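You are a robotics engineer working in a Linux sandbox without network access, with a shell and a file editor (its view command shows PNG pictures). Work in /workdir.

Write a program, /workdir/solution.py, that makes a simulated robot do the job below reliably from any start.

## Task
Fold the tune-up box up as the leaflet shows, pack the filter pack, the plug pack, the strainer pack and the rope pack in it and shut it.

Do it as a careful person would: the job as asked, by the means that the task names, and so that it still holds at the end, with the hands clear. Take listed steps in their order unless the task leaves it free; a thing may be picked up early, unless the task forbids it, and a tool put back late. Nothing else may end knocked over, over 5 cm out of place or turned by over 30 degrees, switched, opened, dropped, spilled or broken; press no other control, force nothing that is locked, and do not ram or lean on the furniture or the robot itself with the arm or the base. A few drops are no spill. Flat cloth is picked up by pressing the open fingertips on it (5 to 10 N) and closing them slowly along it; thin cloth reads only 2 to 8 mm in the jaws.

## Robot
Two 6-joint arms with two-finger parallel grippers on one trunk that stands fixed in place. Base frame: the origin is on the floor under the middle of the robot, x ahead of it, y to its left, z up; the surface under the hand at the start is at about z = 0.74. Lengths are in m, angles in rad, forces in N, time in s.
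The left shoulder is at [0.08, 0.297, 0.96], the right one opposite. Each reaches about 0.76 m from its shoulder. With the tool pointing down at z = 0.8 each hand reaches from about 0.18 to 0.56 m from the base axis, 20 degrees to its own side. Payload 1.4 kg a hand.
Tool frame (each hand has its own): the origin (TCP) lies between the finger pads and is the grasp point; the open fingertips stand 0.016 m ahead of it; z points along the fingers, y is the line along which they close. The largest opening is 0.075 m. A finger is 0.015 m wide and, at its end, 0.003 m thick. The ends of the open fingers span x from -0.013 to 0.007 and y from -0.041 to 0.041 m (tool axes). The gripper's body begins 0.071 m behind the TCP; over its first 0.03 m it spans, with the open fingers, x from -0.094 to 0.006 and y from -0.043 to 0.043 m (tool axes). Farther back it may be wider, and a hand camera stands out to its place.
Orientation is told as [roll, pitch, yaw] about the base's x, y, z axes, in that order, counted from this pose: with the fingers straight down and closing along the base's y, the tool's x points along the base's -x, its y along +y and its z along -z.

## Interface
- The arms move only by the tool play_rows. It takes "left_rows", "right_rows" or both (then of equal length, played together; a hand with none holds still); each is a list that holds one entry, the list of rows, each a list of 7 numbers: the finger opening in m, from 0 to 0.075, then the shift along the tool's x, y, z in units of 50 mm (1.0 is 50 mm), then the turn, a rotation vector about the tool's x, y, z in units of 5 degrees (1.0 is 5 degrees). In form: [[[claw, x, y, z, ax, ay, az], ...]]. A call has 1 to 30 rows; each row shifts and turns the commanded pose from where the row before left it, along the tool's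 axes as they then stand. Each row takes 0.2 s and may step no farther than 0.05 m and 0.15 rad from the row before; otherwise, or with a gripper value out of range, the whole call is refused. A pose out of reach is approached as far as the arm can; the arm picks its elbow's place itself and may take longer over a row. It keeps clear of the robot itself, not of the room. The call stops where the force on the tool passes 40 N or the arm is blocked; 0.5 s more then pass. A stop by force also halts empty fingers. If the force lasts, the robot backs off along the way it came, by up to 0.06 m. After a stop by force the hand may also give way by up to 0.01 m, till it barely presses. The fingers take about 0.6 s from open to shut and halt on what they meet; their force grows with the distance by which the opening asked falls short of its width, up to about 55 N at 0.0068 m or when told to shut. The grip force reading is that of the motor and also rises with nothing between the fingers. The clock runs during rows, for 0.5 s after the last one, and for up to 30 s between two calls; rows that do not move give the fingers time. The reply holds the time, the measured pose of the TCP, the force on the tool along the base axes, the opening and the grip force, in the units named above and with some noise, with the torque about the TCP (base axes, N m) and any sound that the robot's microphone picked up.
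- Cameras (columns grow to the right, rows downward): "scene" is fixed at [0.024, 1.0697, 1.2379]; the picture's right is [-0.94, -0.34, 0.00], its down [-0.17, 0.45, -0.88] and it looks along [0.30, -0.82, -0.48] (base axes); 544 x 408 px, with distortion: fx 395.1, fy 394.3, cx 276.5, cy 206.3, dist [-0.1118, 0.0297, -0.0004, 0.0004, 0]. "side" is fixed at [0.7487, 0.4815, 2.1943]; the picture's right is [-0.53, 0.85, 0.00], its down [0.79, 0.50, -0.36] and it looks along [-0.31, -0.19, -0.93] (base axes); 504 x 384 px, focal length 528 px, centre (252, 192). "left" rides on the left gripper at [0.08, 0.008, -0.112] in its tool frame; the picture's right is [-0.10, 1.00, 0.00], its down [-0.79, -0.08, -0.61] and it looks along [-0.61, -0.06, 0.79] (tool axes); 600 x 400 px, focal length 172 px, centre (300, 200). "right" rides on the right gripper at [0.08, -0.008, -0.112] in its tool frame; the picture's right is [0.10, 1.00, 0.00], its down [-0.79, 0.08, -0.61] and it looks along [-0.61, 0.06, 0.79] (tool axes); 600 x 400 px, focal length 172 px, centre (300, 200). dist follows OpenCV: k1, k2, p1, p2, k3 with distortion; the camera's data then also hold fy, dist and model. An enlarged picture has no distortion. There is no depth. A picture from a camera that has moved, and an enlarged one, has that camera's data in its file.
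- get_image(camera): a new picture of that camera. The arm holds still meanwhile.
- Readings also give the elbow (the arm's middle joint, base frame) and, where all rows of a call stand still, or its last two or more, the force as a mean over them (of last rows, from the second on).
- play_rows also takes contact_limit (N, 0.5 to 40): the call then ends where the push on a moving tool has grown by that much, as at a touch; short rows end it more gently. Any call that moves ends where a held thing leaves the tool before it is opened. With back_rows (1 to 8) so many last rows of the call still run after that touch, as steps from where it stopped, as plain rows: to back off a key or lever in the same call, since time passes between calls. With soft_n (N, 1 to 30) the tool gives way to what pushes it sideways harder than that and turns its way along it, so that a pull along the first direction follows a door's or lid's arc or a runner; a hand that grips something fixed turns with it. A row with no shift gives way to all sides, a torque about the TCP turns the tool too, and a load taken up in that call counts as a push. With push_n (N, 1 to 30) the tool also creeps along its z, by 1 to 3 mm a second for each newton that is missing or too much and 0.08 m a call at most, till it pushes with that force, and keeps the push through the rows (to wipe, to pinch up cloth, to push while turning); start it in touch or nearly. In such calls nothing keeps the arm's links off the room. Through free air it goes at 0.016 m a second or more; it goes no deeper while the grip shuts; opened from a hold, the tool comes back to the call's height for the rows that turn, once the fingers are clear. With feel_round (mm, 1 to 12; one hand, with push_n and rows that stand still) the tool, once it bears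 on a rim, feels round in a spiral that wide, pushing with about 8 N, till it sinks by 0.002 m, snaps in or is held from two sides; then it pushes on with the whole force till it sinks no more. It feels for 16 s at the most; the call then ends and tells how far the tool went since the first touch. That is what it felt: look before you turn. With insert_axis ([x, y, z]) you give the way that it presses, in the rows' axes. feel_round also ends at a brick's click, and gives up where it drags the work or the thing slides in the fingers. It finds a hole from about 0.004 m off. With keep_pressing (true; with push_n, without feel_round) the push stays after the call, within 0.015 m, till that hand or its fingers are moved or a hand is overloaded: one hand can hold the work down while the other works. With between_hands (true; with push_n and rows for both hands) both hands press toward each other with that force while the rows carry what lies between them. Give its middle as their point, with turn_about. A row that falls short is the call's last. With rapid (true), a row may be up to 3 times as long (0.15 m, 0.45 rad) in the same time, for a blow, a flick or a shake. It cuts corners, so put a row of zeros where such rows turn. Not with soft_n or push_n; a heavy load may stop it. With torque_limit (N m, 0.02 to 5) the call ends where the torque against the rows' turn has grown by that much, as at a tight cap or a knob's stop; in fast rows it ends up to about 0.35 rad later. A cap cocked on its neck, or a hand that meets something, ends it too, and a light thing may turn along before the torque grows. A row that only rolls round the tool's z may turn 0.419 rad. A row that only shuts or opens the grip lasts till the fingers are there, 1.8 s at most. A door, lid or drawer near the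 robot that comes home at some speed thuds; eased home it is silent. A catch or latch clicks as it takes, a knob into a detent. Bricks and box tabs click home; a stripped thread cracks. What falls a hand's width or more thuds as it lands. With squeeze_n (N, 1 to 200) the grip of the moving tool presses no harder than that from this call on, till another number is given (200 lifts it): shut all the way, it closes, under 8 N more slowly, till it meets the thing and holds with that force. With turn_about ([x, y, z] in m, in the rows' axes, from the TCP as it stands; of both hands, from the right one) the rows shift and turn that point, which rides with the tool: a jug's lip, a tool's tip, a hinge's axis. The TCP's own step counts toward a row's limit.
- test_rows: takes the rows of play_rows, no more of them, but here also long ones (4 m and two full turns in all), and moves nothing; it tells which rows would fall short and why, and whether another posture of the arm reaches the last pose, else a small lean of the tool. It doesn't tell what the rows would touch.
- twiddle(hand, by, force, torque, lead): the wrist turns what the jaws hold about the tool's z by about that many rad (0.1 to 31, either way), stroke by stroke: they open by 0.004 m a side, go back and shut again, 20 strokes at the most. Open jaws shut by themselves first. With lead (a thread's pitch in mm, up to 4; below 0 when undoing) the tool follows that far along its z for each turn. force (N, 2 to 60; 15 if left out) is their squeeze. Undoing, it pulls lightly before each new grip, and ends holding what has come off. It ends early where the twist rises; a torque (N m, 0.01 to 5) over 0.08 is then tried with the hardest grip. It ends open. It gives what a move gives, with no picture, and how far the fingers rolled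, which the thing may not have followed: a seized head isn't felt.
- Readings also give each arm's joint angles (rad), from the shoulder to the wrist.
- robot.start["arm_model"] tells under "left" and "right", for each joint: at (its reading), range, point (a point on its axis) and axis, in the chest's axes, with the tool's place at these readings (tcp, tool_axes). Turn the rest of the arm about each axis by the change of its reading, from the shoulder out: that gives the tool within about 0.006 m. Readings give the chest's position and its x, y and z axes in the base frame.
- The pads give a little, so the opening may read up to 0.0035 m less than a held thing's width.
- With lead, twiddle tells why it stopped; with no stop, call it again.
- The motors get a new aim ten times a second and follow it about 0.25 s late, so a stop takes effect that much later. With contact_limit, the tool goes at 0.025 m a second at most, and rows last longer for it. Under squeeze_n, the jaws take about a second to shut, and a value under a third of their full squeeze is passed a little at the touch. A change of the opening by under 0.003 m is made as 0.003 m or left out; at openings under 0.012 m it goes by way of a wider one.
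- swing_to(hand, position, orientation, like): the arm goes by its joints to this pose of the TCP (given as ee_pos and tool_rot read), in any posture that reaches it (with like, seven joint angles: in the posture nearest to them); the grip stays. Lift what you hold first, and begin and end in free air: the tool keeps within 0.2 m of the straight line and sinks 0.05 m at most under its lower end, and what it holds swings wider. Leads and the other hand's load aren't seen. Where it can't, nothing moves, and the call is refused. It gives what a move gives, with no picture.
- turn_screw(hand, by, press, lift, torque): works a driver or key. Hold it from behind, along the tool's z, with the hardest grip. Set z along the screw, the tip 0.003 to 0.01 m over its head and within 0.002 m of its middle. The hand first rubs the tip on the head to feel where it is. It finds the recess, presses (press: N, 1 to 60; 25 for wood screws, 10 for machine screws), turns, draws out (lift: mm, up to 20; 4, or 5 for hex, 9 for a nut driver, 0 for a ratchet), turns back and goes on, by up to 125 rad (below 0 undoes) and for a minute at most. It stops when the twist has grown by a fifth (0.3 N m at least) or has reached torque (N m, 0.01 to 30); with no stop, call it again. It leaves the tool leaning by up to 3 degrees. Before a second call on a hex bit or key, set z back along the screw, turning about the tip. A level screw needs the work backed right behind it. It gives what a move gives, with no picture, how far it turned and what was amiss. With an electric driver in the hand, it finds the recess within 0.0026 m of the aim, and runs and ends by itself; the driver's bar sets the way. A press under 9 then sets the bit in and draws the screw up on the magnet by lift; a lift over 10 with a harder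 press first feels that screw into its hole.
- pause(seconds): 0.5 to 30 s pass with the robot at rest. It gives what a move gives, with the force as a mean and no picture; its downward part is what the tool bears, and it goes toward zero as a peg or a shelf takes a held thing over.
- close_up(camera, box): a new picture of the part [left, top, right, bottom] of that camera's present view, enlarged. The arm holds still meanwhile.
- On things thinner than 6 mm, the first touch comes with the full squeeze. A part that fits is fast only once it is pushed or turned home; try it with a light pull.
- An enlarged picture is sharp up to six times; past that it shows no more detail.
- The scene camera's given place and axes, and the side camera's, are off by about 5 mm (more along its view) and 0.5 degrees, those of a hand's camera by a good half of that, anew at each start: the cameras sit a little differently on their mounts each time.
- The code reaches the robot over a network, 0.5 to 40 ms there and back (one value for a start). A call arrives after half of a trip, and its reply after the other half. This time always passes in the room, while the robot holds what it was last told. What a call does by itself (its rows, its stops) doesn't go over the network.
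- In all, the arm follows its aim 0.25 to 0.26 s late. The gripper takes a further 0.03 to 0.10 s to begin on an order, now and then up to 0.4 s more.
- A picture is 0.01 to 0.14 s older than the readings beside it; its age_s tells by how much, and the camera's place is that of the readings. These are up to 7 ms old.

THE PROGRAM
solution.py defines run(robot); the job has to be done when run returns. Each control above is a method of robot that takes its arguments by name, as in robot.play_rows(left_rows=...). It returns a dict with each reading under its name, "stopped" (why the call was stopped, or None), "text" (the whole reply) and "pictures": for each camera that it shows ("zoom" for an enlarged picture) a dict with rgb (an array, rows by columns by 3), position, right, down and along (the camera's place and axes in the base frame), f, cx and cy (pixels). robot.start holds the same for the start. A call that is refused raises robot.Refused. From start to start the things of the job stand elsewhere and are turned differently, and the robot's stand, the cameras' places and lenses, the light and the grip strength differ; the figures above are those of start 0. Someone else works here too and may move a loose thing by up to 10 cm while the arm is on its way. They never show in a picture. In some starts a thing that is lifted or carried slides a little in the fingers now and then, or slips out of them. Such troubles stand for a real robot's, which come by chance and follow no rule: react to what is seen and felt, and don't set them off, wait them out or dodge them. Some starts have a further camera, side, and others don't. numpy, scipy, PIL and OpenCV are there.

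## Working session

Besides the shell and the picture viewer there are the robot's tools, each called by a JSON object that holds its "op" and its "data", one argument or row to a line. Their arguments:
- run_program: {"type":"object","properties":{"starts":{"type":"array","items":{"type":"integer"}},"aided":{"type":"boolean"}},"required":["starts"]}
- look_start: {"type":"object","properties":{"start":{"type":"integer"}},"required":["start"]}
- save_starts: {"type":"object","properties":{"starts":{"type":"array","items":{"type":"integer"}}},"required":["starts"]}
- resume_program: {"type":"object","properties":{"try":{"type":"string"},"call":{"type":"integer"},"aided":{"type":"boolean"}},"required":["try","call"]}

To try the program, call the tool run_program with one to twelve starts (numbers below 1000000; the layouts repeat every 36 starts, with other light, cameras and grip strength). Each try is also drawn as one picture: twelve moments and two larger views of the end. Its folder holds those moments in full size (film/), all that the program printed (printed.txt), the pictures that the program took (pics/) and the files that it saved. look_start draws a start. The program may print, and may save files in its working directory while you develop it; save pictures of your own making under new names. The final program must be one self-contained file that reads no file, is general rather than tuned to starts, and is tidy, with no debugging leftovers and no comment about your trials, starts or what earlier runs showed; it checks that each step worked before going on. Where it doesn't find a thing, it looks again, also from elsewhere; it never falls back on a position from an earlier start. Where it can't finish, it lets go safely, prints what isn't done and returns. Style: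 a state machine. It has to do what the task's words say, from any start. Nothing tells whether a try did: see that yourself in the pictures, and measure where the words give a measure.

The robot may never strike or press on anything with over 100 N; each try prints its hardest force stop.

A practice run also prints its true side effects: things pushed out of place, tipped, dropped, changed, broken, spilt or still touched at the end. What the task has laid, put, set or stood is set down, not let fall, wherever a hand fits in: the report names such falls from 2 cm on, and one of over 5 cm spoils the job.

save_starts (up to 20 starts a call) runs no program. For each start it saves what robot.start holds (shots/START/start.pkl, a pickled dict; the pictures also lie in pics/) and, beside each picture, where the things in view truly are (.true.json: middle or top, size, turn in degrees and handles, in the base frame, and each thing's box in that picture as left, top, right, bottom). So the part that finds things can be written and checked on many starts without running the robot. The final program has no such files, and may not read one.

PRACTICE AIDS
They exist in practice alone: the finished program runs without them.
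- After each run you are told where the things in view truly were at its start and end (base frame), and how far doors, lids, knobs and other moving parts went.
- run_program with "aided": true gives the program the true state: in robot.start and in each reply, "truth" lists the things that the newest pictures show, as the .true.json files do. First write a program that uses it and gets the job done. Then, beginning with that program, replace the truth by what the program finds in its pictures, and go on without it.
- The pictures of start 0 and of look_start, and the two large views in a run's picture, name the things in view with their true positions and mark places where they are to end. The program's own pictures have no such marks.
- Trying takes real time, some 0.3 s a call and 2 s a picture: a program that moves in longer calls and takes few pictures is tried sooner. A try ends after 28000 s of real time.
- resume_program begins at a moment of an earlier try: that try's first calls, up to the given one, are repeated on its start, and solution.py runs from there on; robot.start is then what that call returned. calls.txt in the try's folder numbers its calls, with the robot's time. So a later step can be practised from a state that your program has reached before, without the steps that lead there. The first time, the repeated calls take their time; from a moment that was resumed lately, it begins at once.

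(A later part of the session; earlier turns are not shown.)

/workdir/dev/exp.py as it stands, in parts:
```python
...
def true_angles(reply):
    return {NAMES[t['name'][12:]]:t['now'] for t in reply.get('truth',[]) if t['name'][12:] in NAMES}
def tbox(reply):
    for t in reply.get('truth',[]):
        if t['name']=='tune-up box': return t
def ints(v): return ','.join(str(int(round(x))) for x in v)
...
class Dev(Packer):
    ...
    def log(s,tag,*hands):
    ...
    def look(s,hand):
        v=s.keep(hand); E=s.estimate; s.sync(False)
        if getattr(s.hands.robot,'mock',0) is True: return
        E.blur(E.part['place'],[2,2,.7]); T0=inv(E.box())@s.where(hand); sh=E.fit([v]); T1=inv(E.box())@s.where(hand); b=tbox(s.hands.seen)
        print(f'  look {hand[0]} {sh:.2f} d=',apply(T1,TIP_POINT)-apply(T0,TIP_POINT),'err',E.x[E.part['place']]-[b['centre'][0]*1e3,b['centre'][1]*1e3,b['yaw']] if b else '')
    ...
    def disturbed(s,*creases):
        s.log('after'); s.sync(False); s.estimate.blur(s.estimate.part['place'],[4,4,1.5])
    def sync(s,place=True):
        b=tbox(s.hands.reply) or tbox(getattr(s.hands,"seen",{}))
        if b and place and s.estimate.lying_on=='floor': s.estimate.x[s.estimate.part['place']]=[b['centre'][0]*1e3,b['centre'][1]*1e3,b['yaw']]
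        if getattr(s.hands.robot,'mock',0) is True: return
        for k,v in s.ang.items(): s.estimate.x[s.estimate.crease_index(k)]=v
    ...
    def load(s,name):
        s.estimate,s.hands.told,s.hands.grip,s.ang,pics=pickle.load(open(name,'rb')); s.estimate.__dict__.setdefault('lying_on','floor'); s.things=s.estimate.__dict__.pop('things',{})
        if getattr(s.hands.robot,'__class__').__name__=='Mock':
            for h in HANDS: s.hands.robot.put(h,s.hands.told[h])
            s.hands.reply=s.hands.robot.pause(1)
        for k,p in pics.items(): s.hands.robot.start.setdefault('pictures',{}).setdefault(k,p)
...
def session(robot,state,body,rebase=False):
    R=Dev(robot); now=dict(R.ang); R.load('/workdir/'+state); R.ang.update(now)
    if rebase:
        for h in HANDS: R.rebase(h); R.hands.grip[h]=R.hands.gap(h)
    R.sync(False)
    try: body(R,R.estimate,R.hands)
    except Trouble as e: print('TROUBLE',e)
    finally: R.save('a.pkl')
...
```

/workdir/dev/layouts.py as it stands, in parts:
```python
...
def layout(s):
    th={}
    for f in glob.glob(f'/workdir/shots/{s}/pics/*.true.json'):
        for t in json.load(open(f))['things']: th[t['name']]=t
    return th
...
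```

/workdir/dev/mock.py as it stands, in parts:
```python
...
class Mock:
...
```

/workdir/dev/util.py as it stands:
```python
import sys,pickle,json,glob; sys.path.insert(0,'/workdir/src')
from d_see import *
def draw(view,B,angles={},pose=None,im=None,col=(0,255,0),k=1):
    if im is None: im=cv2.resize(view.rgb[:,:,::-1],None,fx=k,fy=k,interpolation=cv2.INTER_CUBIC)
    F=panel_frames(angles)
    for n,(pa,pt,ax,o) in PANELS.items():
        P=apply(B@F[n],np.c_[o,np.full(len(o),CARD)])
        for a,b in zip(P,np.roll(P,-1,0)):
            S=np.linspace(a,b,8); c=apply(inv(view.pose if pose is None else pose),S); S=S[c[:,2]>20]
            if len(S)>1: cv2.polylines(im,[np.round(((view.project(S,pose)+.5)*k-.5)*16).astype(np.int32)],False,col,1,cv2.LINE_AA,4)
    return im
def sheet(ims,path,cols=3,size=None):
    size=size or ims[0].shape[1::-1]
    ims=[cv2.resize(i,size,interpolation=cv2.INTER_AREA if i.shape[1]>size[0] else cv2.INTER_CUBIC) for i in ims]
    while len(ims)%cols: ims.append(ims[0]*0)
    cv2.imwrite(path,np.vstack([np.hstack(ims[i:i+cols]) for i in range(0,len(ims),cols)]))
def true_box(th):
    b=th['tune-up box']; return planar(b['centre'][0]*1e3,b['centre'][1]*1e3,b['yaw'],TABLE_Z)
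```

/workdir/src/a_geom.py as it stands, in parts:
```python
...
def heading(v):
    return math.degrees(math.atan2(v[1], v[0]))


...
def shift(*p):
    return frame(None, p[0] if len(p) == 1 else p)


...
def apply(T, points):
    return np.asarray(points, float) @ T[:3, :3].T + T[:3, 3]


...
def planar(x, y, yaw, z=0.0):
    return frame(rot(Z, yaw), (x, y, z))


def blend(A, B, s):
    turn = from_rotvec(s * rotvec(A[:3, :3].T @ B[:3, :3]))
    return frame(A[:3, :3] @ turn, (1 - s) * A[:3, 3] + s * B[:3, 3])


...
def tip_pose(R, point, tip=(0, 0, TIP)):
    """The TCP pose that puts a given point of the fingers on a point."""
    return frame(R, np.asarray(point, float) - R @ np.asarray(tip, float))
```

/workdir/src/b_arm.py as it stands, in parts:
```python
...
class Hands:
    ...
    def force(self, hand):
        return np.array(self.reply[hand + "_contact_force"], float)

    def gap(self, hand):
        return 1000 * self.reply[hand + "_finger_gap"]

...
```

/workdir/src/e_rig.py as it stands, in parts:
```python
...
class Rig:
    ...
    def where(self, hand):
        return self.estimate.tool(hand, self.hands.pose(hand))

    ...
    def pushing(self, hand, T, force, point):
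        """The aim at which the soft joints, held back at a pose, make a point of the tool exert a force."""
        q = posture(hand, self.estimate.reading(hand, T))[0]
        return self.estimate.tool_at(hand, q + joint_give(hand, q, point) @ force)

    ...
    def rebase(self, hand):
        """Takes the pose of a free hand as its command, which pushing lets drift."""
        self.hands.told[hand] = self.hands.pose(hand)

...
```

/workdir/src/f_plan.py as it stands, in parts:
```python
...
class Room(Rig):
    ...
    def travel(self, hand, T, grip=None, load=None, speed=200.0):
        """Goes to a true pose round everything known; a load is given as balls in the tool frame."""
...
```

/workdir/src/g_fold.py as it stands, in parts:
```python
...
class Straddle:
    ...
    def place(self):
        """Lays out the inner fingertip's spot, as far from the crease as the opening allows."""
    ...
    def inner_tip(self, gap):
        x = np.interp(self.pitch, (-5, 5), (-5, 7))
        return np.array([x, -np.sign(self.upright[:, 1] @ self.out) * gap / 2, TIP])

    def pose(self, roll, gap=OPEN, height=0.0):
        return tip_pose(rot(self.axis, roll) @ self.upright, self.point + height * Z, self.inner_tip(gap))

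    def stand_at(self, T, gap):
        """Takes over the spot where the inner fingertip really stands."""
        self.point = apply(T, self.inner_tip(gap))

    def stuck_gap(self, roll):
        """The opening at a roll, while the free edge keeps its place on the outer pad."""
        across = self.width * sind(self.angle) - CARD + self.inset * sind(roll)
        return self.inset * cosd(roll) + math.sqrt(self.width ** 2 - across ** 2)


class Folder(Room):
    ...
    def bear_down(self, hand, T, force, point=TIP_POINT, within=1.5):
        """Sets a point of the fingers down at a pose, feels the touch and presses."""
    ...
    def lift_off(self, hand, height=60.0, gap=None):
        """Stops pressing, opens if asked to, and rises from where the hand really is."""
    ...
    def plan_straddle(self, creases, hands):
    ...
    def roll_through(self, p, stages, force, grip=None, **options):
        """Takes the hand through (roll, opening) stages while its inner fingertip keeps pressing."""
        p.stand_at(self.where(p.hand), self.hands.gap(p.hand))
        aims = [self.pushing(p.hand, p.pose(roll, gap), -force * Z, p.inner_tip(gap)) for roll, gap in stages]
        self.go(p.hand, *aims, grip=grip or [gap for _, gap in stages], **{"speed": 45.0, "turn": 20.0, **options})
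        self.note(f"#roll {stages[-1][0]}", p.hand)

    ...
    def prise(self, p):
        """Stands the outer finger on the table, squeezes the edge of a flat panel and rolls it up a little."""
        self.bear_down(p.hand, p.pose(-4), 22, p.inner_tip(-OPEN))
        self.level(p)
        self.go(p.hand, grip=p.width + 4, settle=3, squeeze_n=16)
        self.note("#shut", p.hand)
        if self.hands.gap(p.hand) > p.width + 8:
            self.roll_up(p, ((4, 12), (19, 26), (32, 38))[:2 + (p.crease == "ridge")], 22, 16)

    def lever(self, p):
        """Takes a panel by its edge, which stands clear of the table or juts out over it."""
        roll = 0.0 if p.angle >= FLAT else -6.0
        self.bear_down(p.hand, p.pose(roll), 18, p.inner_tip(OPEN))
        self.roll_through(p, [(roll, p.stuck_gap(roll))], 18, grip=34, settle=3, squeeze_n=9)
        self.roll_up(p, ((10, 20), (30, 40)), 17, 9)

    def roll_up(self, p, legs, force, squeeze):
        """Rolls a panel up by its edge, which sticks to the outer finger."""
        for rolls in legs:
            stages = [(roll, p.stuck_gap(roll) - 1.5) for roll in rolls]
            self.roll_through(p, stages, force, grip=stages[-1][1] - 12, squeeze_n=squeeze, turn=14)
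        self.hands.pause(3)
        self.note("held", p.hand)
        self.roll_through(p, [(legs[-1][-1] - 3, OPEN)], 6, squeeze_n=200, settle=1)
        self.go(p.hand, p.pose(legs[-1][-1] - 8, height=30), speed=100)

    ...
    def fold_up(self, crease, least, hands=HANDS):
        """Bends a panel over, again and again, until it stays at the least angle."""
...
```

```bash
cd /workdir; cat > solution.py <<'E'
import sys; sys.path.insert(0,'/workdir/dev')
from exp import *
def run(robot): session(robot,'dev/a76.pkl',go,True)
def go(R,E,H):
    R.sync(); R.note=lambda *a:None
    for crease,sq,down in (('far wing',6,22),('far side',6,22),('flap',9,22)):
        R.fold_up(crease,6,('left',))
        p=R.plan_straddle([crease],('left',)); h=p.hand
        R.travel(h,p.pose(0,height=45),grip=OPEN); R.look(h); p.place()
        R.bear_down(h,p.pose(0),down,p.inner_tip(OPEN))
        R.roll_through(p,[(0,p.stuck_gap(0))],down,grip=34,settle=3,squeeze_n=sq); out=f'{crease} a0={p.angle:.0f} inset {p.inset:.0f} g={H.gap(h):.1f}'
        p.stand_at(R.where(h),H.gap(h)); p0=p.point.copy()
        for r in (10,20,30,38,46):
            g=min(H.gap(h),p.stuck_gap(r))-1
            R.go(h,R.pushing(h,p.pose(r,g),-down*Z,p.inner_tip(g)),grip=g-12,squeeze_n=sq,speed=45,turn=14)
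            b=tbox(H.reply)
            out+=f"\n  r{r} a={true_angles(H.reply).get(crease,-1):.0f} g={H.gap(h):.1f}/{H.reply[h+'_grip_force']:.0f} x={p.stuck_gap(r):.1f} F={ints(H.force(h))} tip {(apply(R.where(h),p.inner_tip(H.gap(h)))-p0)@p.out:.1f} box {ints(np.array(b['centre'])*1e3) if b else ''}"
        R.roll_through(p,[(43,OPEN)],6,squeeze_n=200,settle=1); R.go(h,p.pose(38,height=30),p.pose(0,height=80),speed=100,settle=1); R.rebase(h)
        print(out,'rest',true_angles(H.reply).get(crease)); R.disturbed()
E
python3 dev/mock.py | tail -3 | cut -c1-100
```

```text
25s after 
TROUBLE the far wing does not stay up
calls 25
```

{"op": "resume_program", "data": {
  "try": "077_start21",
  "call": 257,
  "aided": true
}}

```text
start 21: the program ran to its end; ended at 542 s after 61 calls; force stops 1, the hardest at 40 N; side effects: kit box is still touched; picture: runs/082_start21/film.png
truly, at the start (base frame, m): tune-up box middle [0.462, 0.039, 0.741], turned -1.0 degrees; filter pack middle [0.372, -0.276, 0.753], turned 173.0 degrees; tune-up box inside top [0.462, 0.041, 0.743], turned -1.0 degrees; plug pack middle [0.489, -0.223, 0.752], turned 16.0 degrees; strainer pack middle [0.621, -0.353, 0.754], turned 8.0 degrees; rope pack middle [0.631, -0.236, 0.752], turned -141.0 degrees; tune-up box left side middle [0.339, 0.042, 0.741], turned to 0.0 degrees (shut 90.0, open 0.0); tune-up box left front ear middle [0.337, -0.071, 0.741], turned to -0.0 degrees (shut 90.0, open 0.0); tune-up box left back ear middle [0.341, 0.154, 0.741], turned to 0.0 degrees (shut 90.0, open 0.0); tune-up box front wall middle [0.46, -0.074, 0.741], turned to -0.0 degrees (shut 90.0, open 0.0); tune-up box back wall middle [0.464, 0.153, 0.741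], turned to -0.0 degrees (shut 90.0, open 0.0); tune-up box wall top middle [0.459, -0.104, 0.741], turned to -0.0 degrees (shut 90.0, open 0.0); tune-up box left lid wing middle [0.354, 0.266, 0.741], turned to 0.0 degrees (shut 90.0, open 0.0); tune-up box inner wall middle [0.459, -0.133, 0.741], turned to -0.0 degrees (shut 90.0, open 0.0); tune-up box lid middle [0.466, 0.261, 0.741], turned to 0.0 degrees (shut 90.0, open 0.0); tune-up box right side middle [0.585, 0.037, 0.741], turned to 0.0 degrees (shut 90.0, open 0.0)
truly, at the end (base frame, m): tune-up box middle [0.382, 0.048, 0.741], turned 3.0 degrees; filter pack middle [0.372, -0.276, 0.753], turned 173.0 degrees; tune-up box inside top [0.382, 0.05, 0.743], turned 3.0 degrees; plug pack middle [0.489, -0.223, 0.752], turned 16.0 degrees; strainer pack middle [0.621, -0.353, 0.754], turned 8.0 degrees; rope pack middle [0.631, -0.236, 0.752], turned -141.0 degrees; tune-up box right back ear middle [0.497, 0.167, 0.752], turned to 0.0 degrees (shut 90.0, open 0.0); tune-up box right side middle [0.503, 0.055, 0.752], turned to 24.4 degrees (shut 90.0, open 0.0); tune-up box back wall middle [0.376, 0.161, 0.742], turned to 0.0 degrees (shut 90.0, open 0.0); tune-up box right lid wing middle [0.48, 0.278, 0.751], turned to 28.0 degrees (shut 90.0, open 0.0); tune-up box right front ear middle [0.509, -0.058, 0.752], turned to 0.1 degrees (shut 90.0, open 0.0); tune-up box lid middle [0.37, 0.269, 0.742], turned to -0.0 degrees (shut 90.0, open 0.0); tune-up box front wall middle [0.389, -0.065, 0.742], turned to 0.2 degrees (shut 90.0, open 0.0); tune-up box left back ear middle [0.276, 0.155, 0.768], turned to -0.5 degrees (shut 90.0, open 0.0); tune-up box left side middle [0.282, 0.043, 0.768],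 turned to 81.5 degrees (shut 90.0, open 0.0); tune-up box wall top middle [0.39, -0.095, 0.742], turned to 0.0 degrees (shut 90.0, open 0.0)
truly, parts that move: tune-up box left side turns from 90 (shut) to 0 (open) degrees: 0 at the start, 0 to 82.4 on the way, 81.5 at the end; tune-up box left front ear turns from 90 (shut) to 0 (open) degrees: -0 at the start, -0.6 to -0 on the way, -0.6 at the end; tune-up box left back ear turns from 90 (shut) to 0 (open) degrees: 0 at the start, -0.6 to 0 on the way, -0.5 at the end; tune-up box front wall turns from 90 (shut) to 0 (open) degrees: -0 at the start, -0 to 0.2 on the way, 0.2 at the end; tune-up box back wall turns from 90 (shut) to 0 (open) degrees: -0 at the start, -0.1 to -0 on the way, 0 at the end; tune-up box wall top turns from 90 (shut) to 0 (open) degrees: -0 at the start, -0 to -0 on the way, 0 at the end; tune-up box left lid wing turns from 90 (shut) to 0 (open) degrees: 0 at the start, 0 to 0.1 on the way, 0.1 at the end; tune-up box inner wall turns from 90 (shut) to 0 (open) degrees: -0 at the start, -0 to -0 on the way, 0 at the end
  look l 1.00 d= [-0.3 -0.8  0.7] err [-0.4  0.9 -0.2]
478s after nS=82 fW=18 box=398,52,0
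  look l 1.00 d= [ 3.  -2.5 -0.3] err [0.3 2.2 0.5]
  look l 0.99 d= [-0.3 -0.   0.5] err [0.6 2.1 0.5]
far wing a0=18 inset 26 g=67.9
  r10 a=34 g=63.7/8 x=67.6 F=1,-1,23 tip -1.7 box 398,51,742
  r20 a=45 g=57.4/7 x=64.6 F=0,0,22 tip -0.7 box 397,51,742
  r30 a=45 g=44.8/2 x=60.5 F=2,0,15 tip 2.3 box 393,48,742
  r38 a=51 g=41.6/4 x=56.4 F=6,0,12 tip -0.8 box 391,48,742
  r46 a=59 g=39.2/6 x=51.9 F=1,0,18 tip -1.4 box 391,48,742 rest 28.0
497s after fW=28 box=389,47,3
  look l 0.98 d= [ 9.1 -1.6 -0.2] err [ 1.3  3.6 -0.1]
529s after fS=14 box=389,48,3
  look l 0.98 d= [ 0.1 -1.6 -0.1] err [1.1 3.9 0.1]
  look l 0.97 d= [0.4 1.6 0.7] err [0.9 2.4 0.1]
   !! stopped in row 3 (left hand): the force on the tool passed its limit at 40 N (the readings []
TROUBLE the arm was stopped: stopped in row 3 (left hand): the force on the tool passed its limit at 40 N (the readings are from after the stop); the commanded pose is now the measured one
```

```bash
cd /workdir; cat > solution.py <<'E'
import sys; sys.path.insert(0,'/workdir/dev')
from exp import *
def run(robot): session(robot,'dev/a76.pkl',go,True)
def go(R,E,H):
    R.sync(); R.note=lambda *a:None
    for crease,sq,down,less in (('far wing',14,17,1.5),('far side',14,17,1.5),('flap',14,17,3)):
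        R.fold_up(crease,6,('left',))
        p=R.plan_straddle([crease],('left',)); h=p.hand
        R.travel(h,p.pose(0,height=45),grip=OPEN); R.look(h); p.place()
        R.bear_down(h,p.pose(0),down,p.inner_tip(OPEN))
        R.roll_through(p,[(0,p.stuck_gap(0))],down,grip=34,settle=3,squeeze_n=8); out=f'{crease} a0={p.angle:.0f} inset {p.inset:.0f} g={H.gap(h):.1f} x={p.stuck_gap(0):.1f}'
        p.stand_at(R.where(h),H.gap(h)); p0=p.point.copy(); off=H.gap(h)-p.stuck_gap(0)-less
        for r in (10,20,30,38,44):
            g=p.stuck_gap(r)+off
            R.go(h,R.pushing(h,p.pose(r,g),-down*Z,p.inner_tip(g)),grip=g,squeeze_n=sq,speed=45,turn=20)
            b=tbox(H.reply)
            out+=f"\n  r{r} a={true_angles(H.reply).get(crease,-1):.0f} g={H.gap(h):.1f}/{H.reply[h+'_grip_force']:.0f} x={g:.1f} F={ints(H.force(h))} tip {(apply(R.where(h),p.inner_tip(H.gap(h)))-p0)@p.out:.1f} box {ints(np.array(b['centre'])*1e3) if b else ''}"
        R.roll_through(p,[(41,OPEN)],6,squeeze_n=200,settle=1); R.go(h,p.pose(36,height=30),p.pose(0,height=80),speed=100,settle=1); R.rebase(h)
        print(out,'rest',true_angles(H.reply).get(crease)); R.disturbed()
E
python3 dev/mock.py | tail -3 | cut -c1-100
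```

```text
25s after 
TROUBLE the far wing does not stay up
calls 25
```

{"op": "resume_program", "data": {
  "try": "077_start21",
  "call": 257,
  "aided": true
}}

```text
start 21: the program ran to its end; ended at 587 s after 95 calls; force stops 0; side effects: none; picture: runs/083_start21/film.png
truly, at the start (base frame, m): tune-up box middle [0.462, 0.039, 0.741], turned -1.0 degrees; filter pack middle [0.372, -0.276, 0.753], turned 173.0 degrees; tune-up box inside top [0.462, 0.041, 0.743], turned -1.0 degrees; plug pack middle [0.489, -0.223, 0.752], turned 16.0 degrees; strainer pack middle [0.621, -0.353, 0.754], turned 8.0 degrees; rope pack middle [0.631, -0.236, 0.752], turned -141.0 degrees; tune-up box left side middle [0.339, 0.042, 0.741], turned to 0.0 degrees (shut 90.0, open 0.0); tune-up box left front ear middle [0.337, -0.071, 0.741], turned to -0.0 degrees (shut 90.0, open 0.0); tune-up box left back ear middle [0.341, 0.154, 0.741], turned to 0.0 degrees (shut 90.0, open 0.0); tune-up box front wall middle [0.46, -0.074, 0.741], turned to -0.0 degrees (shut 90.0, open 0.0); tune-up box back wall middle [0.464, 0.153, 0.741], turned to -0.0 degrees (shut 90.0, open 0.0); tune-up box wall top middle [0.459, -0.104, 0.741], turned to -0.0 degrees (shut 90.0, open 0.0); tune-up box left lid wing middle [0.354, 0.266, 0.741], turned to 0.0 degrees (shut 90.0, open 0.0); tune-up box inner wall middle [0.459, -0.133, 0.741], turned to -0.0 degrees (shut 90.0, open 0.0); tune-up box lid middle [0.466, 0.261, 0.741], turned to 0.0 degrees (shut 90.0, open 0.0); tune-up box right side middle [0.585, 0.037, 0.741], turned to 0.0 degrees (shut 90.0, open 0.0)
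truly, at the end (base frame, m): tune-up box middle [0.393, 0.047, 0.742], turned 2.0 degrees; filter pack middle [0.372, -0.276, 0.753], turned 173.0 degrees; tune-up box inside top [0.393, 0.049, 0.743], turned 2.0 degrees; plug pack middle [0.489, -0.223, 0.752], turned 16.0 degrees; strainer pack middle [0.621, -0.353, 0.754], turned 8.0 degrees; rope pack middle [0.631, -0.236, 0.752], turned -141.0 degrees; tune-up box lid flap middle [0.381, 0.37, 0.749], turned to 19.6 degrees (shut 90.0, open 0.0); tune-up box lid middle [0.385, 0.268, 0.741], turned to -0.0 degrees (shut 90.0, open 0.0); tune-up box right lid wing middle [0.496, 0.276, 0.749], turned to 22.2 degrees (shut 90.0, open 0.0); tune-up box left lid wing middle [0.272, 0.268, 0.742], turned to 0.1 degrees (shut 90.0, open 0.0); tune-up box back wall middle [0.389, 0.16, 0.742], turned to 0.0 degrees (shut 90.0, open 0.0); tune-up box left back ear middle [0.289, 0.156, 0.768], turned to -0.5 degrees (shut 90.0, open 0.0); tune-up box right back ear middle [0.509, 0.164, 0.753], turned to 0.0 degrees (shut 90.0, open 0.0); tune-up box inner wall middle [0.4, -0.125, 0.742], turned to 0.0 degrees (shut 90.0, open 0.0); tune-up box left front ear middle [0.297, -0.069, 0.768], turned to -0.6 degrees (shut 90.0, open 0.0); tune-up box left side middle [0.293, 0.043, 0.768], turned to 81.9 degrees (shut 90.0, open 0.0)
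truly, parts that move: tune-up box left side turns from 90 (shut) to 0 (open) degrees: 0 at the start, 0 to 82.4 on the way, 81.9 at the end; tune-up box left front ear turns from 90 (shut) to 0 (open) degrees: -0 at the start, -0.6 to -0 on the way, -0.6 at the end; tune-up box left back ear turns from 90 (shut) to 0 (open) degrees: 0 at the start, -0.6 to 0 on the way, -0.5 at the end; tune-up box front wall turns from 90 (shut) to 0 (open) degrees: -0 at the start, -0 to -0 on the way, 0 at the end; tune-up box back wall turns from 90 (shut) to 0 (open) degrees: -0 at the start, -0.1 to 0.1 on the way, 0 at the end; tune-up box wall top turns from 90 (shut) to 0 (open) degrees: -0 at the start, -0 to -0 on the way, 0 at the end; tune-up box left lid wing turns from 90 (shut) to 0 (open) degrees: 0 at the start, 0 to 0.1 on the way, 0.1 at the end; tune-up box inner wall turns from 90 (shut) to 0 (open) degrees: -0 at the start, -0 to -0 on the way, 0 at the end
  look l 0.98 d= [-0.6 -0.9  0.7] err [-0.2  1.  -0.2]
476s after nS=82 fW=18 box=399,52,0
  look l 0.98 d= [ 0.6 -2.  -0.1] err [0.6 2.4 0.2]
  look l 0.99 d= [0.2 0.7 0.4] err [0.1 1.9 0.1]
far wing a0=18 inset 26 g=65.1 x=69.4
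  r10 a=34 g=62.6/8 x=61.8 F=1,0,19 tip -1.1 box 399,52,742
  r20 a=47 g=59.2/1 x=58.7 F=0,-2,21 tip -1.6 box 399,52,742
  r30 a=52 g=56.0/0 x=54.5 F=-2,0,21 tip -3.0 box 399,51,742
  r38 a=22 g=49.3/0 x=50.3 F=0,0,15 tip -1.7 box 396,50,742
  r44 a=22 g=45.5/0 x=46.9 F=1,1,14 tip -3.0 box 396,50,742 rest 22.2
492s after fW=22 box=395,49,2
  look l 0.96 d= [ 3.8 -1.4 -0.4] err [ 0.7  3.1 -0.3]
523s after fS=14 box=395,50,2
  look l 0.99 d= [-0.2 -2.1 -0.1] err [ 0.9  3.7 -0.1]
  look l 0.98 d= [0.1 1.8 0.3] err [ 0.9  2.1 -0.1]
far side a0=14 inset 17 g=65.5 x=69.3
  r10 a=27 g=64.4/5 x=63.1 F=0,-1,21 tip -1.2 box 396,50,741
  r20 a=39 g=61.6/2 x=61.5 F=-1,-1,23 tip -1.8 box 396,50,741
  r30 a=51 g=58.4/0 x=59.4 F=-3,-3,24 tip -2.4 box 396,50,741
  r38 a=52 g=55.6/2 x=57.3 F=-4,-1,20 tip -2.7 box 394,50,741
  r44 a=58 g=55.3/0 x=55.5 F=-5,-1,22 tip -3.4 box 394,50,741 rest 25.7
540s after fS=26 box=394,51,2
  look l 0.98 d= [ 2.9 -0.7  0.7] err [-0.6  1.4 -0.1]
571s after T=15 box=393,51,2
  look l 0.96 d= [0.1 0.5 0.1] err [-0.1  0.9 -0.2]
  look l 0.96 d= [ 0.2 -0.1  0.4] err [-0.5  0.9 -0.2]
flap a0=15 inset 25 g=67.5 x=69.4
  r10 a=31 g=64.4/7 x=63.0 F=1,1,16 tip -0.8 box 393,51,742
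  r20 a=42 g=61.6/0 x=60.4 F=1,1,17 tip -1.3 box 393,51,742
  r30 a=47 g=58.4/0 x=56.7 F=-1,1,16 tip -1.5 box 393,50,742
  r38 a=20 g=54.2/0 x=53.0 F=0,1,15 tip -0.7 box 393,48,742
  r44 a=20 g=50.4/0 x=50.0 F=-1,0,15 tip -1.5 box 393,48,742 rest 19.6
586s after T=20 box=393,47,2
```

```bash
cd /workdir; sed -i 's/self.roll_up(p, ((10, 20), (30, 40)), 17, 9)/self.roll_up(p, ((10, 20), (30, 40)), 17, 9, 20)/; s/(p.crease == "ridge")\], 22, 16)/(p.crease == "ridge")], 21, 16, 14)/; s/def roll_up(self, p, legs, force, squeeze):/def roll_up(self, p, legs, force, squeeze, turn):/; s/squeeze_n=squeeze, turn=14)/squeeze_n=squeeze, turn=turn)/; s/self.hands.pause(3)/self.hands.pause(5)/' src/g_fold.py; cat dev/feas4.py
```

```text
import sys; sys.path.insert(0,'/workdir/dev')
from exp import *
from mock import Mock
import time
class Got(Exception): pass
m=Mock(); R=Dev(m); E=R.estimate
def best(rated,what): raise Got(max([r[0] for r in rated],default=-99))
R.best=best
S={'near side':84,'far side':84}; BE={**S,'near back ear':85,'far back ear':85}; FE={**BE,'near front ear':85,'far front ear':85,'ridge':50}
F={**FE,'front':90,'ridge':80,'inner':99,'near side':90,'far side':90}; W={**F,'near wing':88,'far wing':88,'flap':65,'back':42}
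def seat(n):
    blocks=R.blocks(); half=half_size(n); r=[]
    for side,pitch in itertools.product((-1,1),range(-48,37,12)):
        g=tip_pose(aim(-Z,side*X)@rot(Y,pitch),(0,0,17-half[2]),(-3,0,6)); goal=R.seats(n)[0]
        r.append(R.ease('right',[goal@g,shift(0,0,CARRY_HEIGHT)@goal@g],2*half[1]+6,[n,'table','floor'],blocks,8)>=0)
    raise Got(sum(r) or -99)
steps={
'nside':({}, 'floor',lambda:R.plan_straddle(['near side'],HANDS)),
'fside':({}, 'floor',lambda:R.plan_straddle(['far side'],HANDS)),
'nBE':(S,'floor',lambda:R.turn_back_ear('near back ear')),
'fBE':(S,'floor',lambda:R.turn_back_ear('far back ear')),
'FE':(BE,'floor',lambda:R.turn_front_ears(['near front ear','far front ear'])),
'ridge':({**FE,'ridge':0},'floor',lambda:R.plan_straddle(['ridge'],('left',))),
'front':(FE,'floor',R.plan_front),
'up':(F,'back',lambda:R.plan_rock([(0,93,43)])),
'nW':({**F,'back':43},'back',lambda:R.plan_straddle(['near wing'],HANDS)),
'fW':({**F,'back':43},'back',lambda:R.plan_straddle(['far wing'],HANDS)),
'flap':({**W,'flap':0},'back',lambda:R.plan_straddle(['flap'],HANDS)),
**{n:(W,'floor',lambda n=n:seat(n)) for n in SEATS},
'shut':(W,'floor',R.plan_shutting)}
xs=eval(os.environ.get("XS","range(300,501,40)")); ys=eval(os.environ.get("YS","(-50,0,50,100,150)")); yaws=eval(os.environ.get("YAWS","(-20,0,20)"))
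for name in sys.argv[1:]:
    ang,ly,f=steps[name]; E.lying_on=ly; t=time.time()
    for c in CREASES: E.x[E.crease_index(c)]=ang.get(c,0)
    print(name)
    for x in xs:
        row=f'{x} '
        for yaw in yaws:
            for y in ys:
                E.x[E.part['place']]=x,y,yaw
                try: f()
                except Got as g: row+='  .' if g.args[0]<-50 else f'{g.args[0]:3.0f}'
            row+=' |'
        print(row,flush=True)
    print(f'   {(time.time()-t)/90:.1f}s each')
```

```bash
cd /workdir; (XS="range(340,541,40)" YS="(-150,-100,-50,0,100,200,300)" YAWS="(-40,-20,0,20)" timeout 550 python3 dev/feas4.py nW > /tmp/f1.txt &  XS="range(300,541,40)" YS="(-50,50,150,250,350)" YAWS="(-30,0,30)" timeout 550 python3 dev/feas4.py nside fside ridge > /tmp/f2.txt; wait); cat /tmp/f1.txt /tmp/f2.txt; python3 dev/layouts.py | cut -c1-150
```

```text
nW
340  -0  .  .  . -1 10 15 | -0  .  . -3  4 10 15 |  7  9 10 10 10 10 14 |  .  .  .  .  .  .  2 |
380   .  .  .  .  . -0 -0 |  .  .  .  .  1 -0  3 |  5  9  9  7  7  5  4 |  .  .  .  .  .  .  8 |
420   .  .  .  .  .  .  . |  .  .  .  .  .  .  . | -1  2  1 -1 -2  2  . | 10 12 13 13 12  9  4 |
460   .  .  .  .  .  .  . |  .  .  .  .  .  .  . |  .  .  .  .  .  .  . | 20 20 19 15  9  2 -3 |
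500   .  .  .  .  .  .  . |  .  .  .  .  .  .  . |  .  .  .  .  .  .  . | 18 15 11  7  4  .  . |
540   .  .  .  .  .  .  . |  .  .  .  .  .  .  . |  .  .  .  .  .  .  . |  8  5  2 -1 -4  .  . |
   0.3s each
nside
300  -2 -2 -2 -2  2 |  .  .  .  .  . | -2 -2  . -2 -2 |
340  13  0  7 12 15 |  .  .  .  .  3 |  0 13 15 15 12 |
380  21 19  4 10 19 |  8  8  9  9  9 | 19 21 20 19 10 |
420  22 22 18  8 15 | -2 -2  5  1  1 | 22 22 20 15  8 |
460  20 19  6  2  8 | -4 -4 -4  .  . | 19 20 18  8  2 |
500  18 19  . -5 -1 |  .  .  .  .  . | 19 18  9 -1 -5 |
540   5  .  .  .  . |  .  .  .  .  . |  .  5 -1  .  . |
   0.2s each
fside
300  25 24 22 22 24 | 23 23 22 22 22 | 24 25 25 24 22 |
340  24 22 25 25 25 | 22 22 25 24 24 | 22 24 25 25 25 |
380  24 22 20 25 25 | 20 20 22 25 25 | 22 24 24 25 25 |
420  22 19  8 20 22 |  8  8 17 18 18 | 19 22 22 22 20 |
460  19 17  . 13 20 |  .  . -4  .  . | 17 19 21 20 13 |
500   9  .  .  .  7 |  .  .  .  .  . |  .  9 18  7  . |
540   .  .  .  . -4 |  .  .  .  .  . |  .  .  . -4  . |
   0.1s each
ridge
300   .  .  .  .  . |  .  6  6  6  6 |  .  7 18 18 18 |
340   .  .  .  .  . |  . 14 18 18 18 |  .  . 18 18 18 |
380   . 10 10 10 10 |  .  4 18 18 18 |  .  . 13 18 18 |
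420  -1 18 18 18 18 |  .  1 18 18 18 |  .  .  1 18 18 |
460   . 18 18 18 18 |  .  .  9 18 18 |  .  .  .  7 18 |
500   .  8 18 18 17 |  .  .  4 18 18 |  .  .  . -5  4 |
540   .  4 18 18  8 |  .  . -4  8 18 |  .  .  .  .  . |
   0.1s each
{('strainer pack', (0.07, 0.03, 0.028)), ('filter pack', (0.1, 0.052, 0.026)), ('box folding leaflet', (0.42, 0.193, 0.265)), ('tune-up box', (0.193, 
```

```bash
cd /workdir; cat dev/layouts.py | head -30; python3 - <<'E'
import json
t=json.load(open('/workdir/shots/21/pics/000_scene.true.json')) if False else None
import glob; print(glob.glob('/workdir/shots/21/*')+glob.glob('/workdir/shots/21/pics/*'))
E
```

```text
import sys; sys.path.insert(0,'/workdir/dev')
from exp import *
import json,glob
def layout(s):
    th={}
    for f in glob.glob(f'/workdir/shots/{s}/pics/*.true.json'):
        for t in json.load(open(f))['things']: th[t['name']]=t
    return th
if __name__=='__main__':
    ims=[]; k=.26
    def px(p): return np.int32(np.c_[(750-p[:,1])*k,(900-p[:,0])*k])
    names=set()
    for s in range(36):
        th=layout(s); im=np.full((220,330,3),255,np.uint8); B=true_box(th); names|={(n,tuple(t.get('size',()))) for n,t in th.items() if not n.startswith('tune-up box ')}
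        for n,(a,b,c,o) in PANELS.items(): cv2.polylines(im,[px(apply(B,np.c_[o,0*o[:,0]]))],True,(40,90,150))
        for n,c in (('filter',(0,150,0)),('plug',(0,200,220)),('strainer',(0,0,255)),('rope',(255,0,0))):
            t=th.get(n+' pack')
            if t: cv2.fillPoly(im,[px(apply(planar(t['centre'][0]*1e3,t['centre'][1]*1e3,t['yaw']),np.array([(-1,-1,0),(1,-1,0),(1,1,0),(-1,1,0)])*np.array(t['size'])*500))],c)
        for y in (300,-300): cv2.circle(im,tuple(px(np.array([[60,y]]))[0].tolist()),int(550*k),(200,200,200))
        cv2.drawMarker(im,tuple(px(np.array([[400,50]]))[0].tolist()),(0,0,0),0,8)
        cv2.putText(im,str(s),(2,14),0,.5,(0,0,0)); im[0]=0; im[:,0]=0; ims.append(im)
    sheet(ims,'/workdir/view/v.png',6); print(names)
['/workdir/shots/21/start.pkl', '/workdir/shots/21/pics', '/workdir/shots/21/pics/000_scene.png', '/workdir/shots/21/pics/000_left.json', '/workdir/shots/21/pics/000_left.png', '/workdir/shots/21/pics/000_side.true.json', '/workdir/shots/21/pics/000_scene.json', '/workdir/shots/21/pics/000_scene.true.json', '/workdir/shots/21/pics/000_right.true.json', '/workdir/shots/21/pics/000_right.png', '/workdir/shots/21/pics/000_left.true.json', '/workdir/shots/21/pics/000_side.json', '/workdir/shots/21/pics/000_right.json', '/workdir/shots/21/pics/000_side.png']
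```

View /workdir/view/v.png

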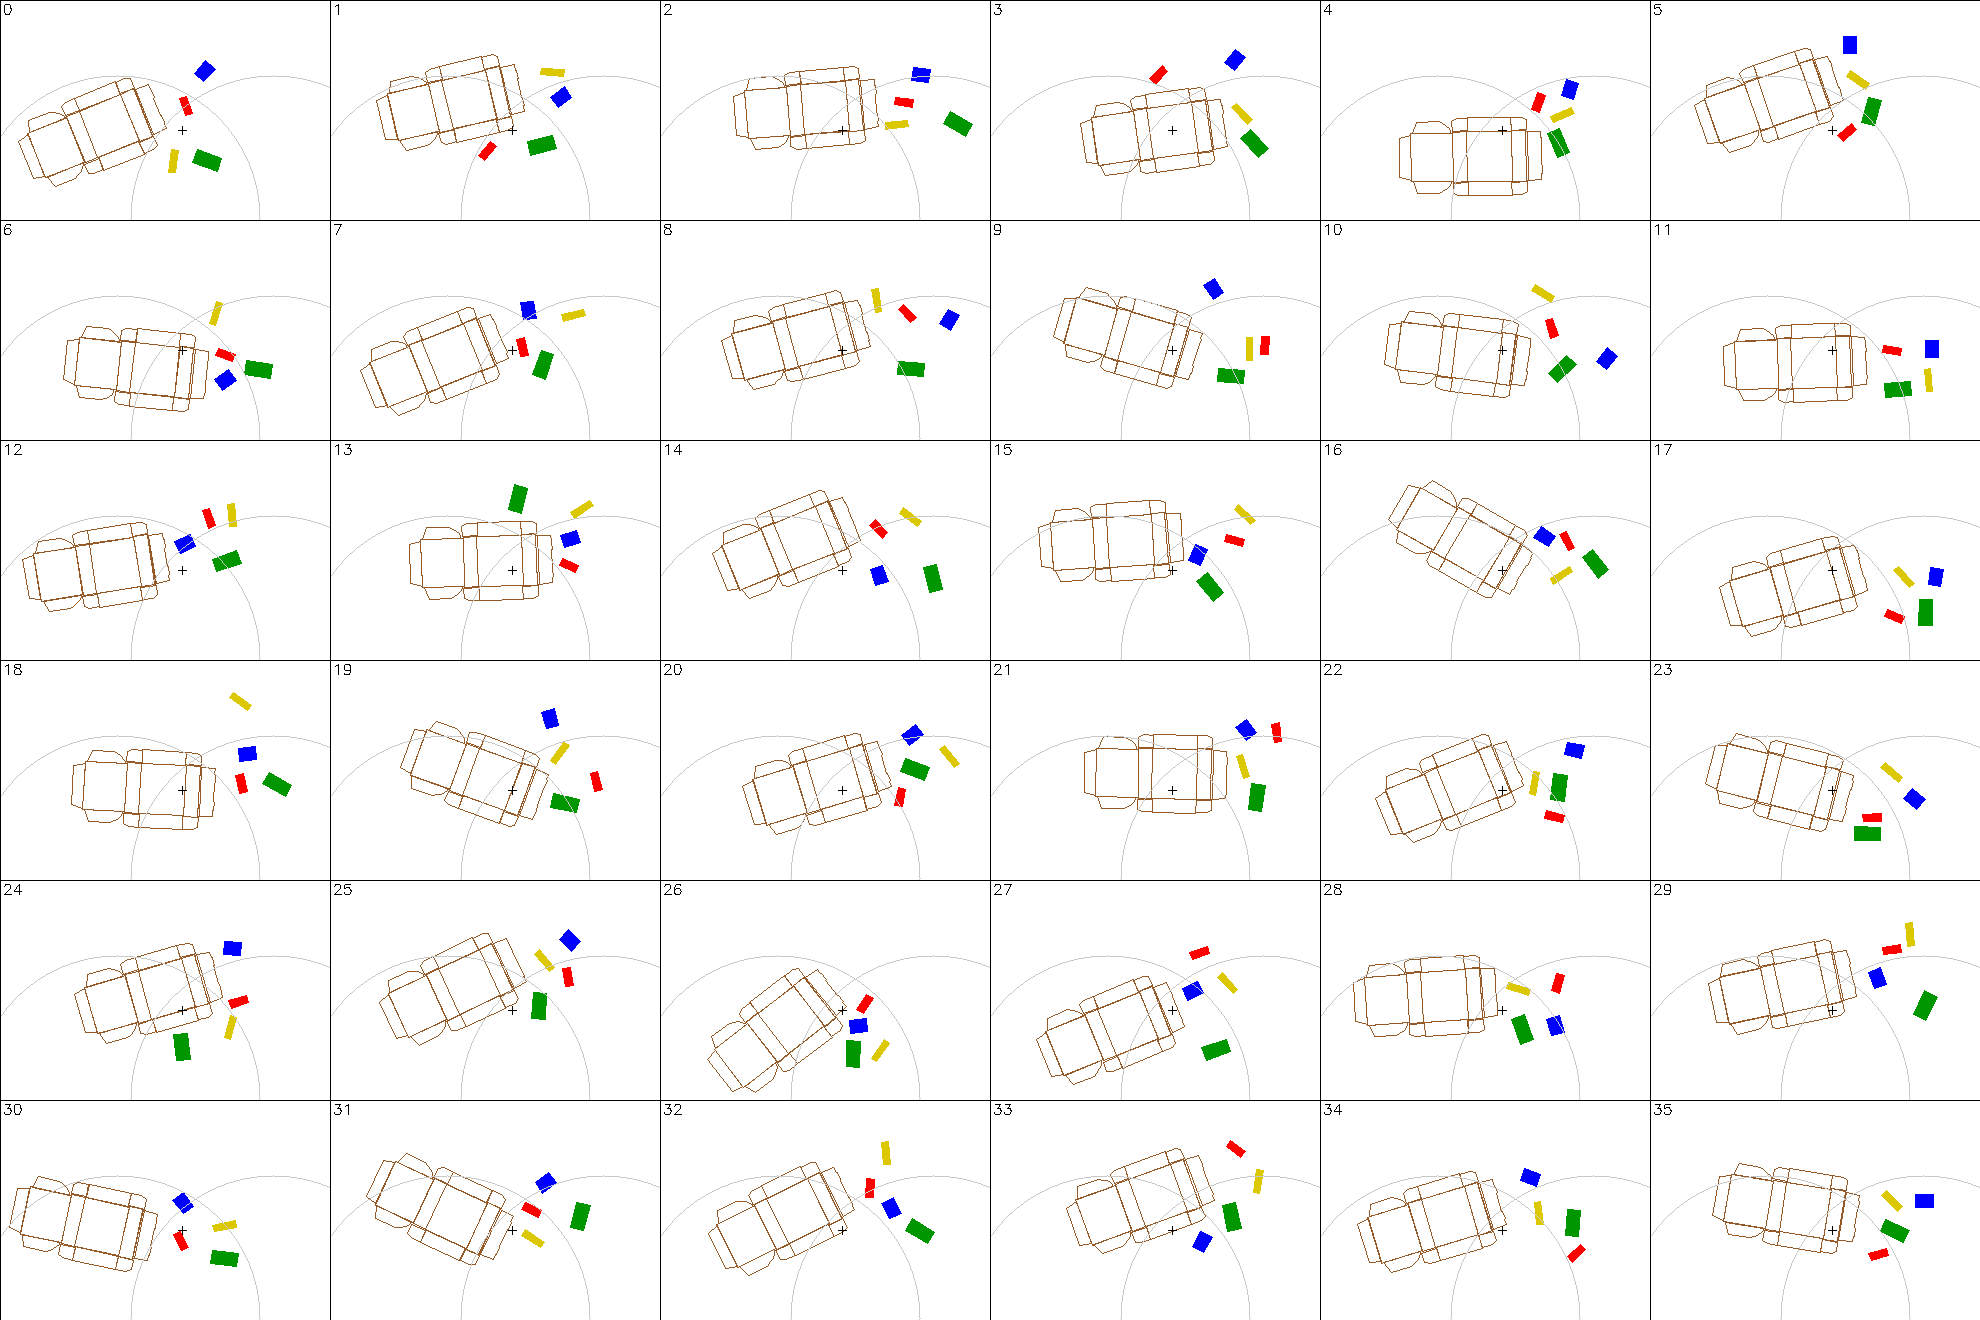

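View /workdir/shots/4/pics/000_scene.png

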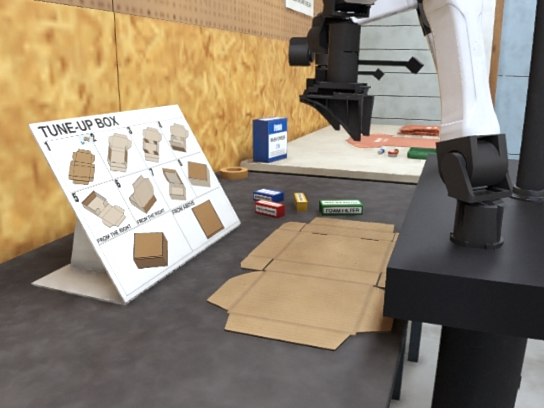

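```bash
cd /workdir; cat > /tmp/l.py <<'E'
import sys; sys.path.insert(0,'/workdir/dev')
from layouts import *
from mock import Mock
class Got(Exception): pass
R=Dev(Mock()); E=R.estimate
def best(rated,what): raise Got(max([r[0] for r in rated],default=-99))
R.best=best
for s in range(36):
    th=layout(s); B=true_box(th); E.x[E.part['place']]=*B[:2,3],heading(B[:,0]); o=f'{s}: {ints(E.x[E.part["place"]])}'
    for c in ('near side','far side'):
        try: R.plan_straddle([c],HANDS)
        except Got as g: o+=f' {g.args[0]:.0f}'
    t=th.get('box folding leaflet'); 
    print(o, 'leaf',t and (ints(np.array(t['centre'])*1e3),t['yaw']),end=' | ' if s%2==0 else '\n')
E
python3 /tmp/l.py
```

```text
0: 415,329,22 6 20 leaf None | 1: 517,214,13 -99 -99 leaf None
2: 485,116,5 -5 -99 leaf None | 3: 398,47,8 12 20 leaf None
4: 298,97,1 -99 22 leaf None | 5: 534,224,19 -99 -99 leaf None
6: 324,154,-6 -99 25 leaf None | 7: 379,281,22 13 25 leaf None
8: 452,157,15 3 18 leaf None | 9: 430,150,-16 -4 -3 leaf None
10: 379,147,-7 10 22 leaf None | 11: 351,118,2 8 24 leaf None
12: 418,307,9 2 19 leaf None | 13: 435,95,2 3 9 leaf None
14: 522,197,22 -99 -1 leaf None | 15: 512,210,4 -99 -99 leaf None
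16: 485,146,-30 -99 -99 leaf None | 17: 354,128,16 15 24 leaf None
18: 401,125,-3 6 18 leaf None | 19: 441,126,-20 11 -99 leaf None
20: 441,77,17 12 19 leaf None | 21: 462,39,-1 -5 -99 leaf None
22: 428,184,22 13 22 leaf None | 23: 415,180,-14 -2 14 leaf ('724,9,873', -102.0)
24: 481,109,16 -1 -1 leaf None | 25: 507,213,25 -4 4 leaf None
26: 362,246,38 22 25 leaf None | 27: 346,220,22 13 25 leaf None
28: 454,271,4 -4 4 leaf None | 29: 499,169,12 -5 -99 leaf None
30: 412,357,-12 9 21 leaf None | 31: 452,263,-25 2 14 leaf None
32: 472,219,26 4 19 leaf None | 33: 532,104,20 -99 -6 leaf None
34: 449,250,17 5 15 leaf None | 35: 475,153,-9 -99 -99 leaf None
```

```bash
cd /workdir; cat > solution.py <<'E'
import sys; sys.path.insert(0,'/workdir/dev')
from exp import *
def run(robot): session(robot,'dev/s21a.pkl',go,True)
def go(R,E,H):
    R.sync(); R.note=lambda *a:None; h='left'
    for gap,force,goal in ((0,6,(410,60,0)),(0,12,(460,60,0)),(60,8,(410,80,15)),(60,8,(440,60,-10))):
        box=E.box(); G=planar(*goal,TABLE_Z); g=tip_pose(aim(-Z,-X),(0,60,CARD),TIP_POINT)
        R.travel(h,shift(0,0,50)@box@g,grip=gap); R.look(h); box=E.box(); R.bear_down(h,box@g,force); R.log('down',h)
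        R.go(h,*[R.pushing(h,blend(box,G,s)@g,-force*Z,TIP_POINT) for s in np.linspace(0,1,5)[1:]],speed=50,turn=15,settle=2); R.log(f'slid {gap} {force} {goal}',h)
        R.lift_off(h); R.log('off'); R.sync()
E
python3 dev/mock.py | tail -3 | cut -c1-100
```

```text
18s slid 60 8 (440, 60, -10)  | l -13,81,-2 F=0,0,0 g=60.0/0N
20s off 
calls 20
```

{"op": "resume_program", "data": {
  "try": "015_start21",
  "call": 54,
  "aided": true
}}

```text
start 21: the program ran to its end; ended at 76 s after 30 calls; force stops 0; side effects: kit box left side is still touched; picture: runs/084_start21/film.png
truly, at the start (base frame, m): tune-up box middle [0.462, 0.039, 0.741], turned -1.0 degrees; filter pack middle [0.372, -0.276, 0.753], turned 173.0 degrees; tune-up box inside top [0.462, 0.041, 0.743], turned -1.0 degrees; plug pack middle [0.489, -0.223, 0.752], turned 16.0 degrees; strainer pack middle [0.621, -0.353, 0.754], turned 8.0 degrees; rope pack middle [0.631, -0.236, 0.752], turned -141.0 degrees; tune-up box left side middle [0.339, 0.042, 0.741], turned to 0.0 degrees (shut 90.0, open 0.0); tune-up box left front ear middle [0.337, -0.071, 0.741], turned to -0.0 degrees (shut 90.0, open 0.0); tune-up box left back ear middle [0.341, 0.154, 0.741], turned to 0.0 degrees (shut 90.0, open 0.0); tune-up box front wall middle [0.46, -0.074, 0.741], turned to -0.0 degrees (shut 90.0, open 0.0); tune-up box back wall middle [0.464, 0.153, 0.741], turned to -0.0 degrees (shut 90.0, open 0.0); tune-up box wall top middle [0.459, -0.104, 0.741], turned to -0.0 degrees (shut 90.0, open 0.0); tune-up box left lid wing middle [0.354, 0.266, 0.741], turned to 0.0 degrees (shut 90.0, open 0.0); tune-up box inner wall middle [0.459, -0.133, 0.741], turned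 to -0.0 degrees (shut 90.0, open 0.0); tune-up box lid middle [0.466, 0.261, 0.741], turned to 0.0 degrees (shut 90.0, open 0.0); tune-up box right side middle [0.585, 0.037, 0.741], turned to 0.0 degrees (shut 90.0, open 0.0)
truly, at the end (base frame, m): tune-up box middle [0.449, 0.066, 0.742], turned 10.0 degrees; filter pack middle [0.372, -0.276, 0.753], turned 173.0 degrees; tune-up box inside top [0.448, 0.067, 0.743], turned 10.0 degrees; plug pack middle [0.489, -0.223, 0.752], turned 16.0 degrees; strainer pack middle [0.621, -0.353, 0.754], turned 8.0 degrees; rope pack middle [0.631, -0.236, 0.752], turned -141.0 degrees; tune-up box left side middle [0.327, 0.044, 0.742], turned to 0.0 degrees (shut 90.0, open 0.0); tune-up box back wall middle [0.429, 0.177, 0.741], turned to 0.0 degrees (shut 90.0, open 0.0); tune-up box left front ear middle [0.347, -0.066, 0.742], turned to 0.0 degrees (shut 90.0, open 0.0); tune-up box left back ear middle [0.308, 0.155, 0.742], turned to 0.0 degrees (shut 90.0, open 0.0); tune-up box right back ear middle [0.55, 0.198, 0.742], turned to 0.0 degrees (shut 90.0, open 0.0); tune-up box right side middle [0.57, 0.087, 0.742], turned to 0.0 degrees (shut 90.0, open 0.0); tune-up box lid middle [0.41, 0.284, 0.741], turned to 0.0 degrees (shut 90.0, open 0.0); tune-up box front wall middle [0.468, -0.046, 0.742], turned to -0.0 degrees (shut 90.0, open 0.0); tune-up box wall top middle [0.473, -0.075, 0.741], turned to 0.0 degrees (shut 90.0, open 0.0); tune-up box left lid wing middle [0.299, 0.268, 0.742], turned to 0.1 degrees (shut 90.0, open 0.0)
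truly, parts that move: tune-up box left side turns from 90 (shut) to 0 (open) degrees: 0 at the start, 0 to 0 on the way, 0 at the end; tune-up box left front ear turns from 90 (shut) to 0 (open) degrees: -0 at the start, -0 to -0 on the way, 0 at the end; tune-up box left back ear turns from 90 (shut) to 0 (open) degrees: 0 at the start, 0 to 0 on the way, 0 at the end; tune-up box front wall turns from 90 (shut) to 0 (open) degrees: -0 at the start, -0 to -0 on the way, -0 at the end; tune-up box back wall turns from 90 (shut) to 0 (open) degrees: -0 at the start, -0 to -0 on the way, 0 at the end; tune-up box wall top turns from 90 (shut) to 0 (open) degrees: -0 at the start, -0 to -0 on the way, 0 at the end; tune-up box left lid wing turns from 90 (shut) to 0 (open) degrees: 0 at the start, 0 to 0.1 on the way, 0.1 at the end; tune-up box inner wall turns from 90 (shut) to 0 (open) degrees: -0 at the start, -0 to -0 on the way, 0 at the end
  look l 0.97 d= [-0.3 -0.8  0.6] err [ 1.2  0.4 -0. ]
50s down  box=461,40,-1 | l 2,60,3 F=-4,1,2 g=0.0/40N
53s slid 0 6 (410, 60, 0)  box=451,52,5 | l -36,74,4 F=5,-1,6 g=0.0/40N
55s off  box=451,53,5
  look l 0.98 d= [-0.3 -0.7  0.8] err [-0.   0.6 -0.3]
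61s down  box=451,53,5 | l 0,60,2 F=2,-2,13 g=0.0/40N
62s slid 0 12 (460, 60, 0)  box=451,53,5 | l 2,63,3 F=0,-2,9 g=0.0/40N
64s off  box=451,53,5
  look l 0.98 d= [-0.6  0.3  0. ] err [ 0.  -0.3 -0.5]
71s down  box=451,53,5 | l -1,60,3 F=-1,1,9 g=59.8/0N
74s slid 60 8 (410, 80, 15)  box=445,64,10 | l -19,79,3 F=5,-4,14 g=59.5/0N
   !! out of reach ['left hand out of reach, approached as far as the arm can: row 3 (row 3: the arm would meet the other arm; short by 0.013 m and 0.0 rad)']
TROUBLE the arm was stopped: out of reach
```

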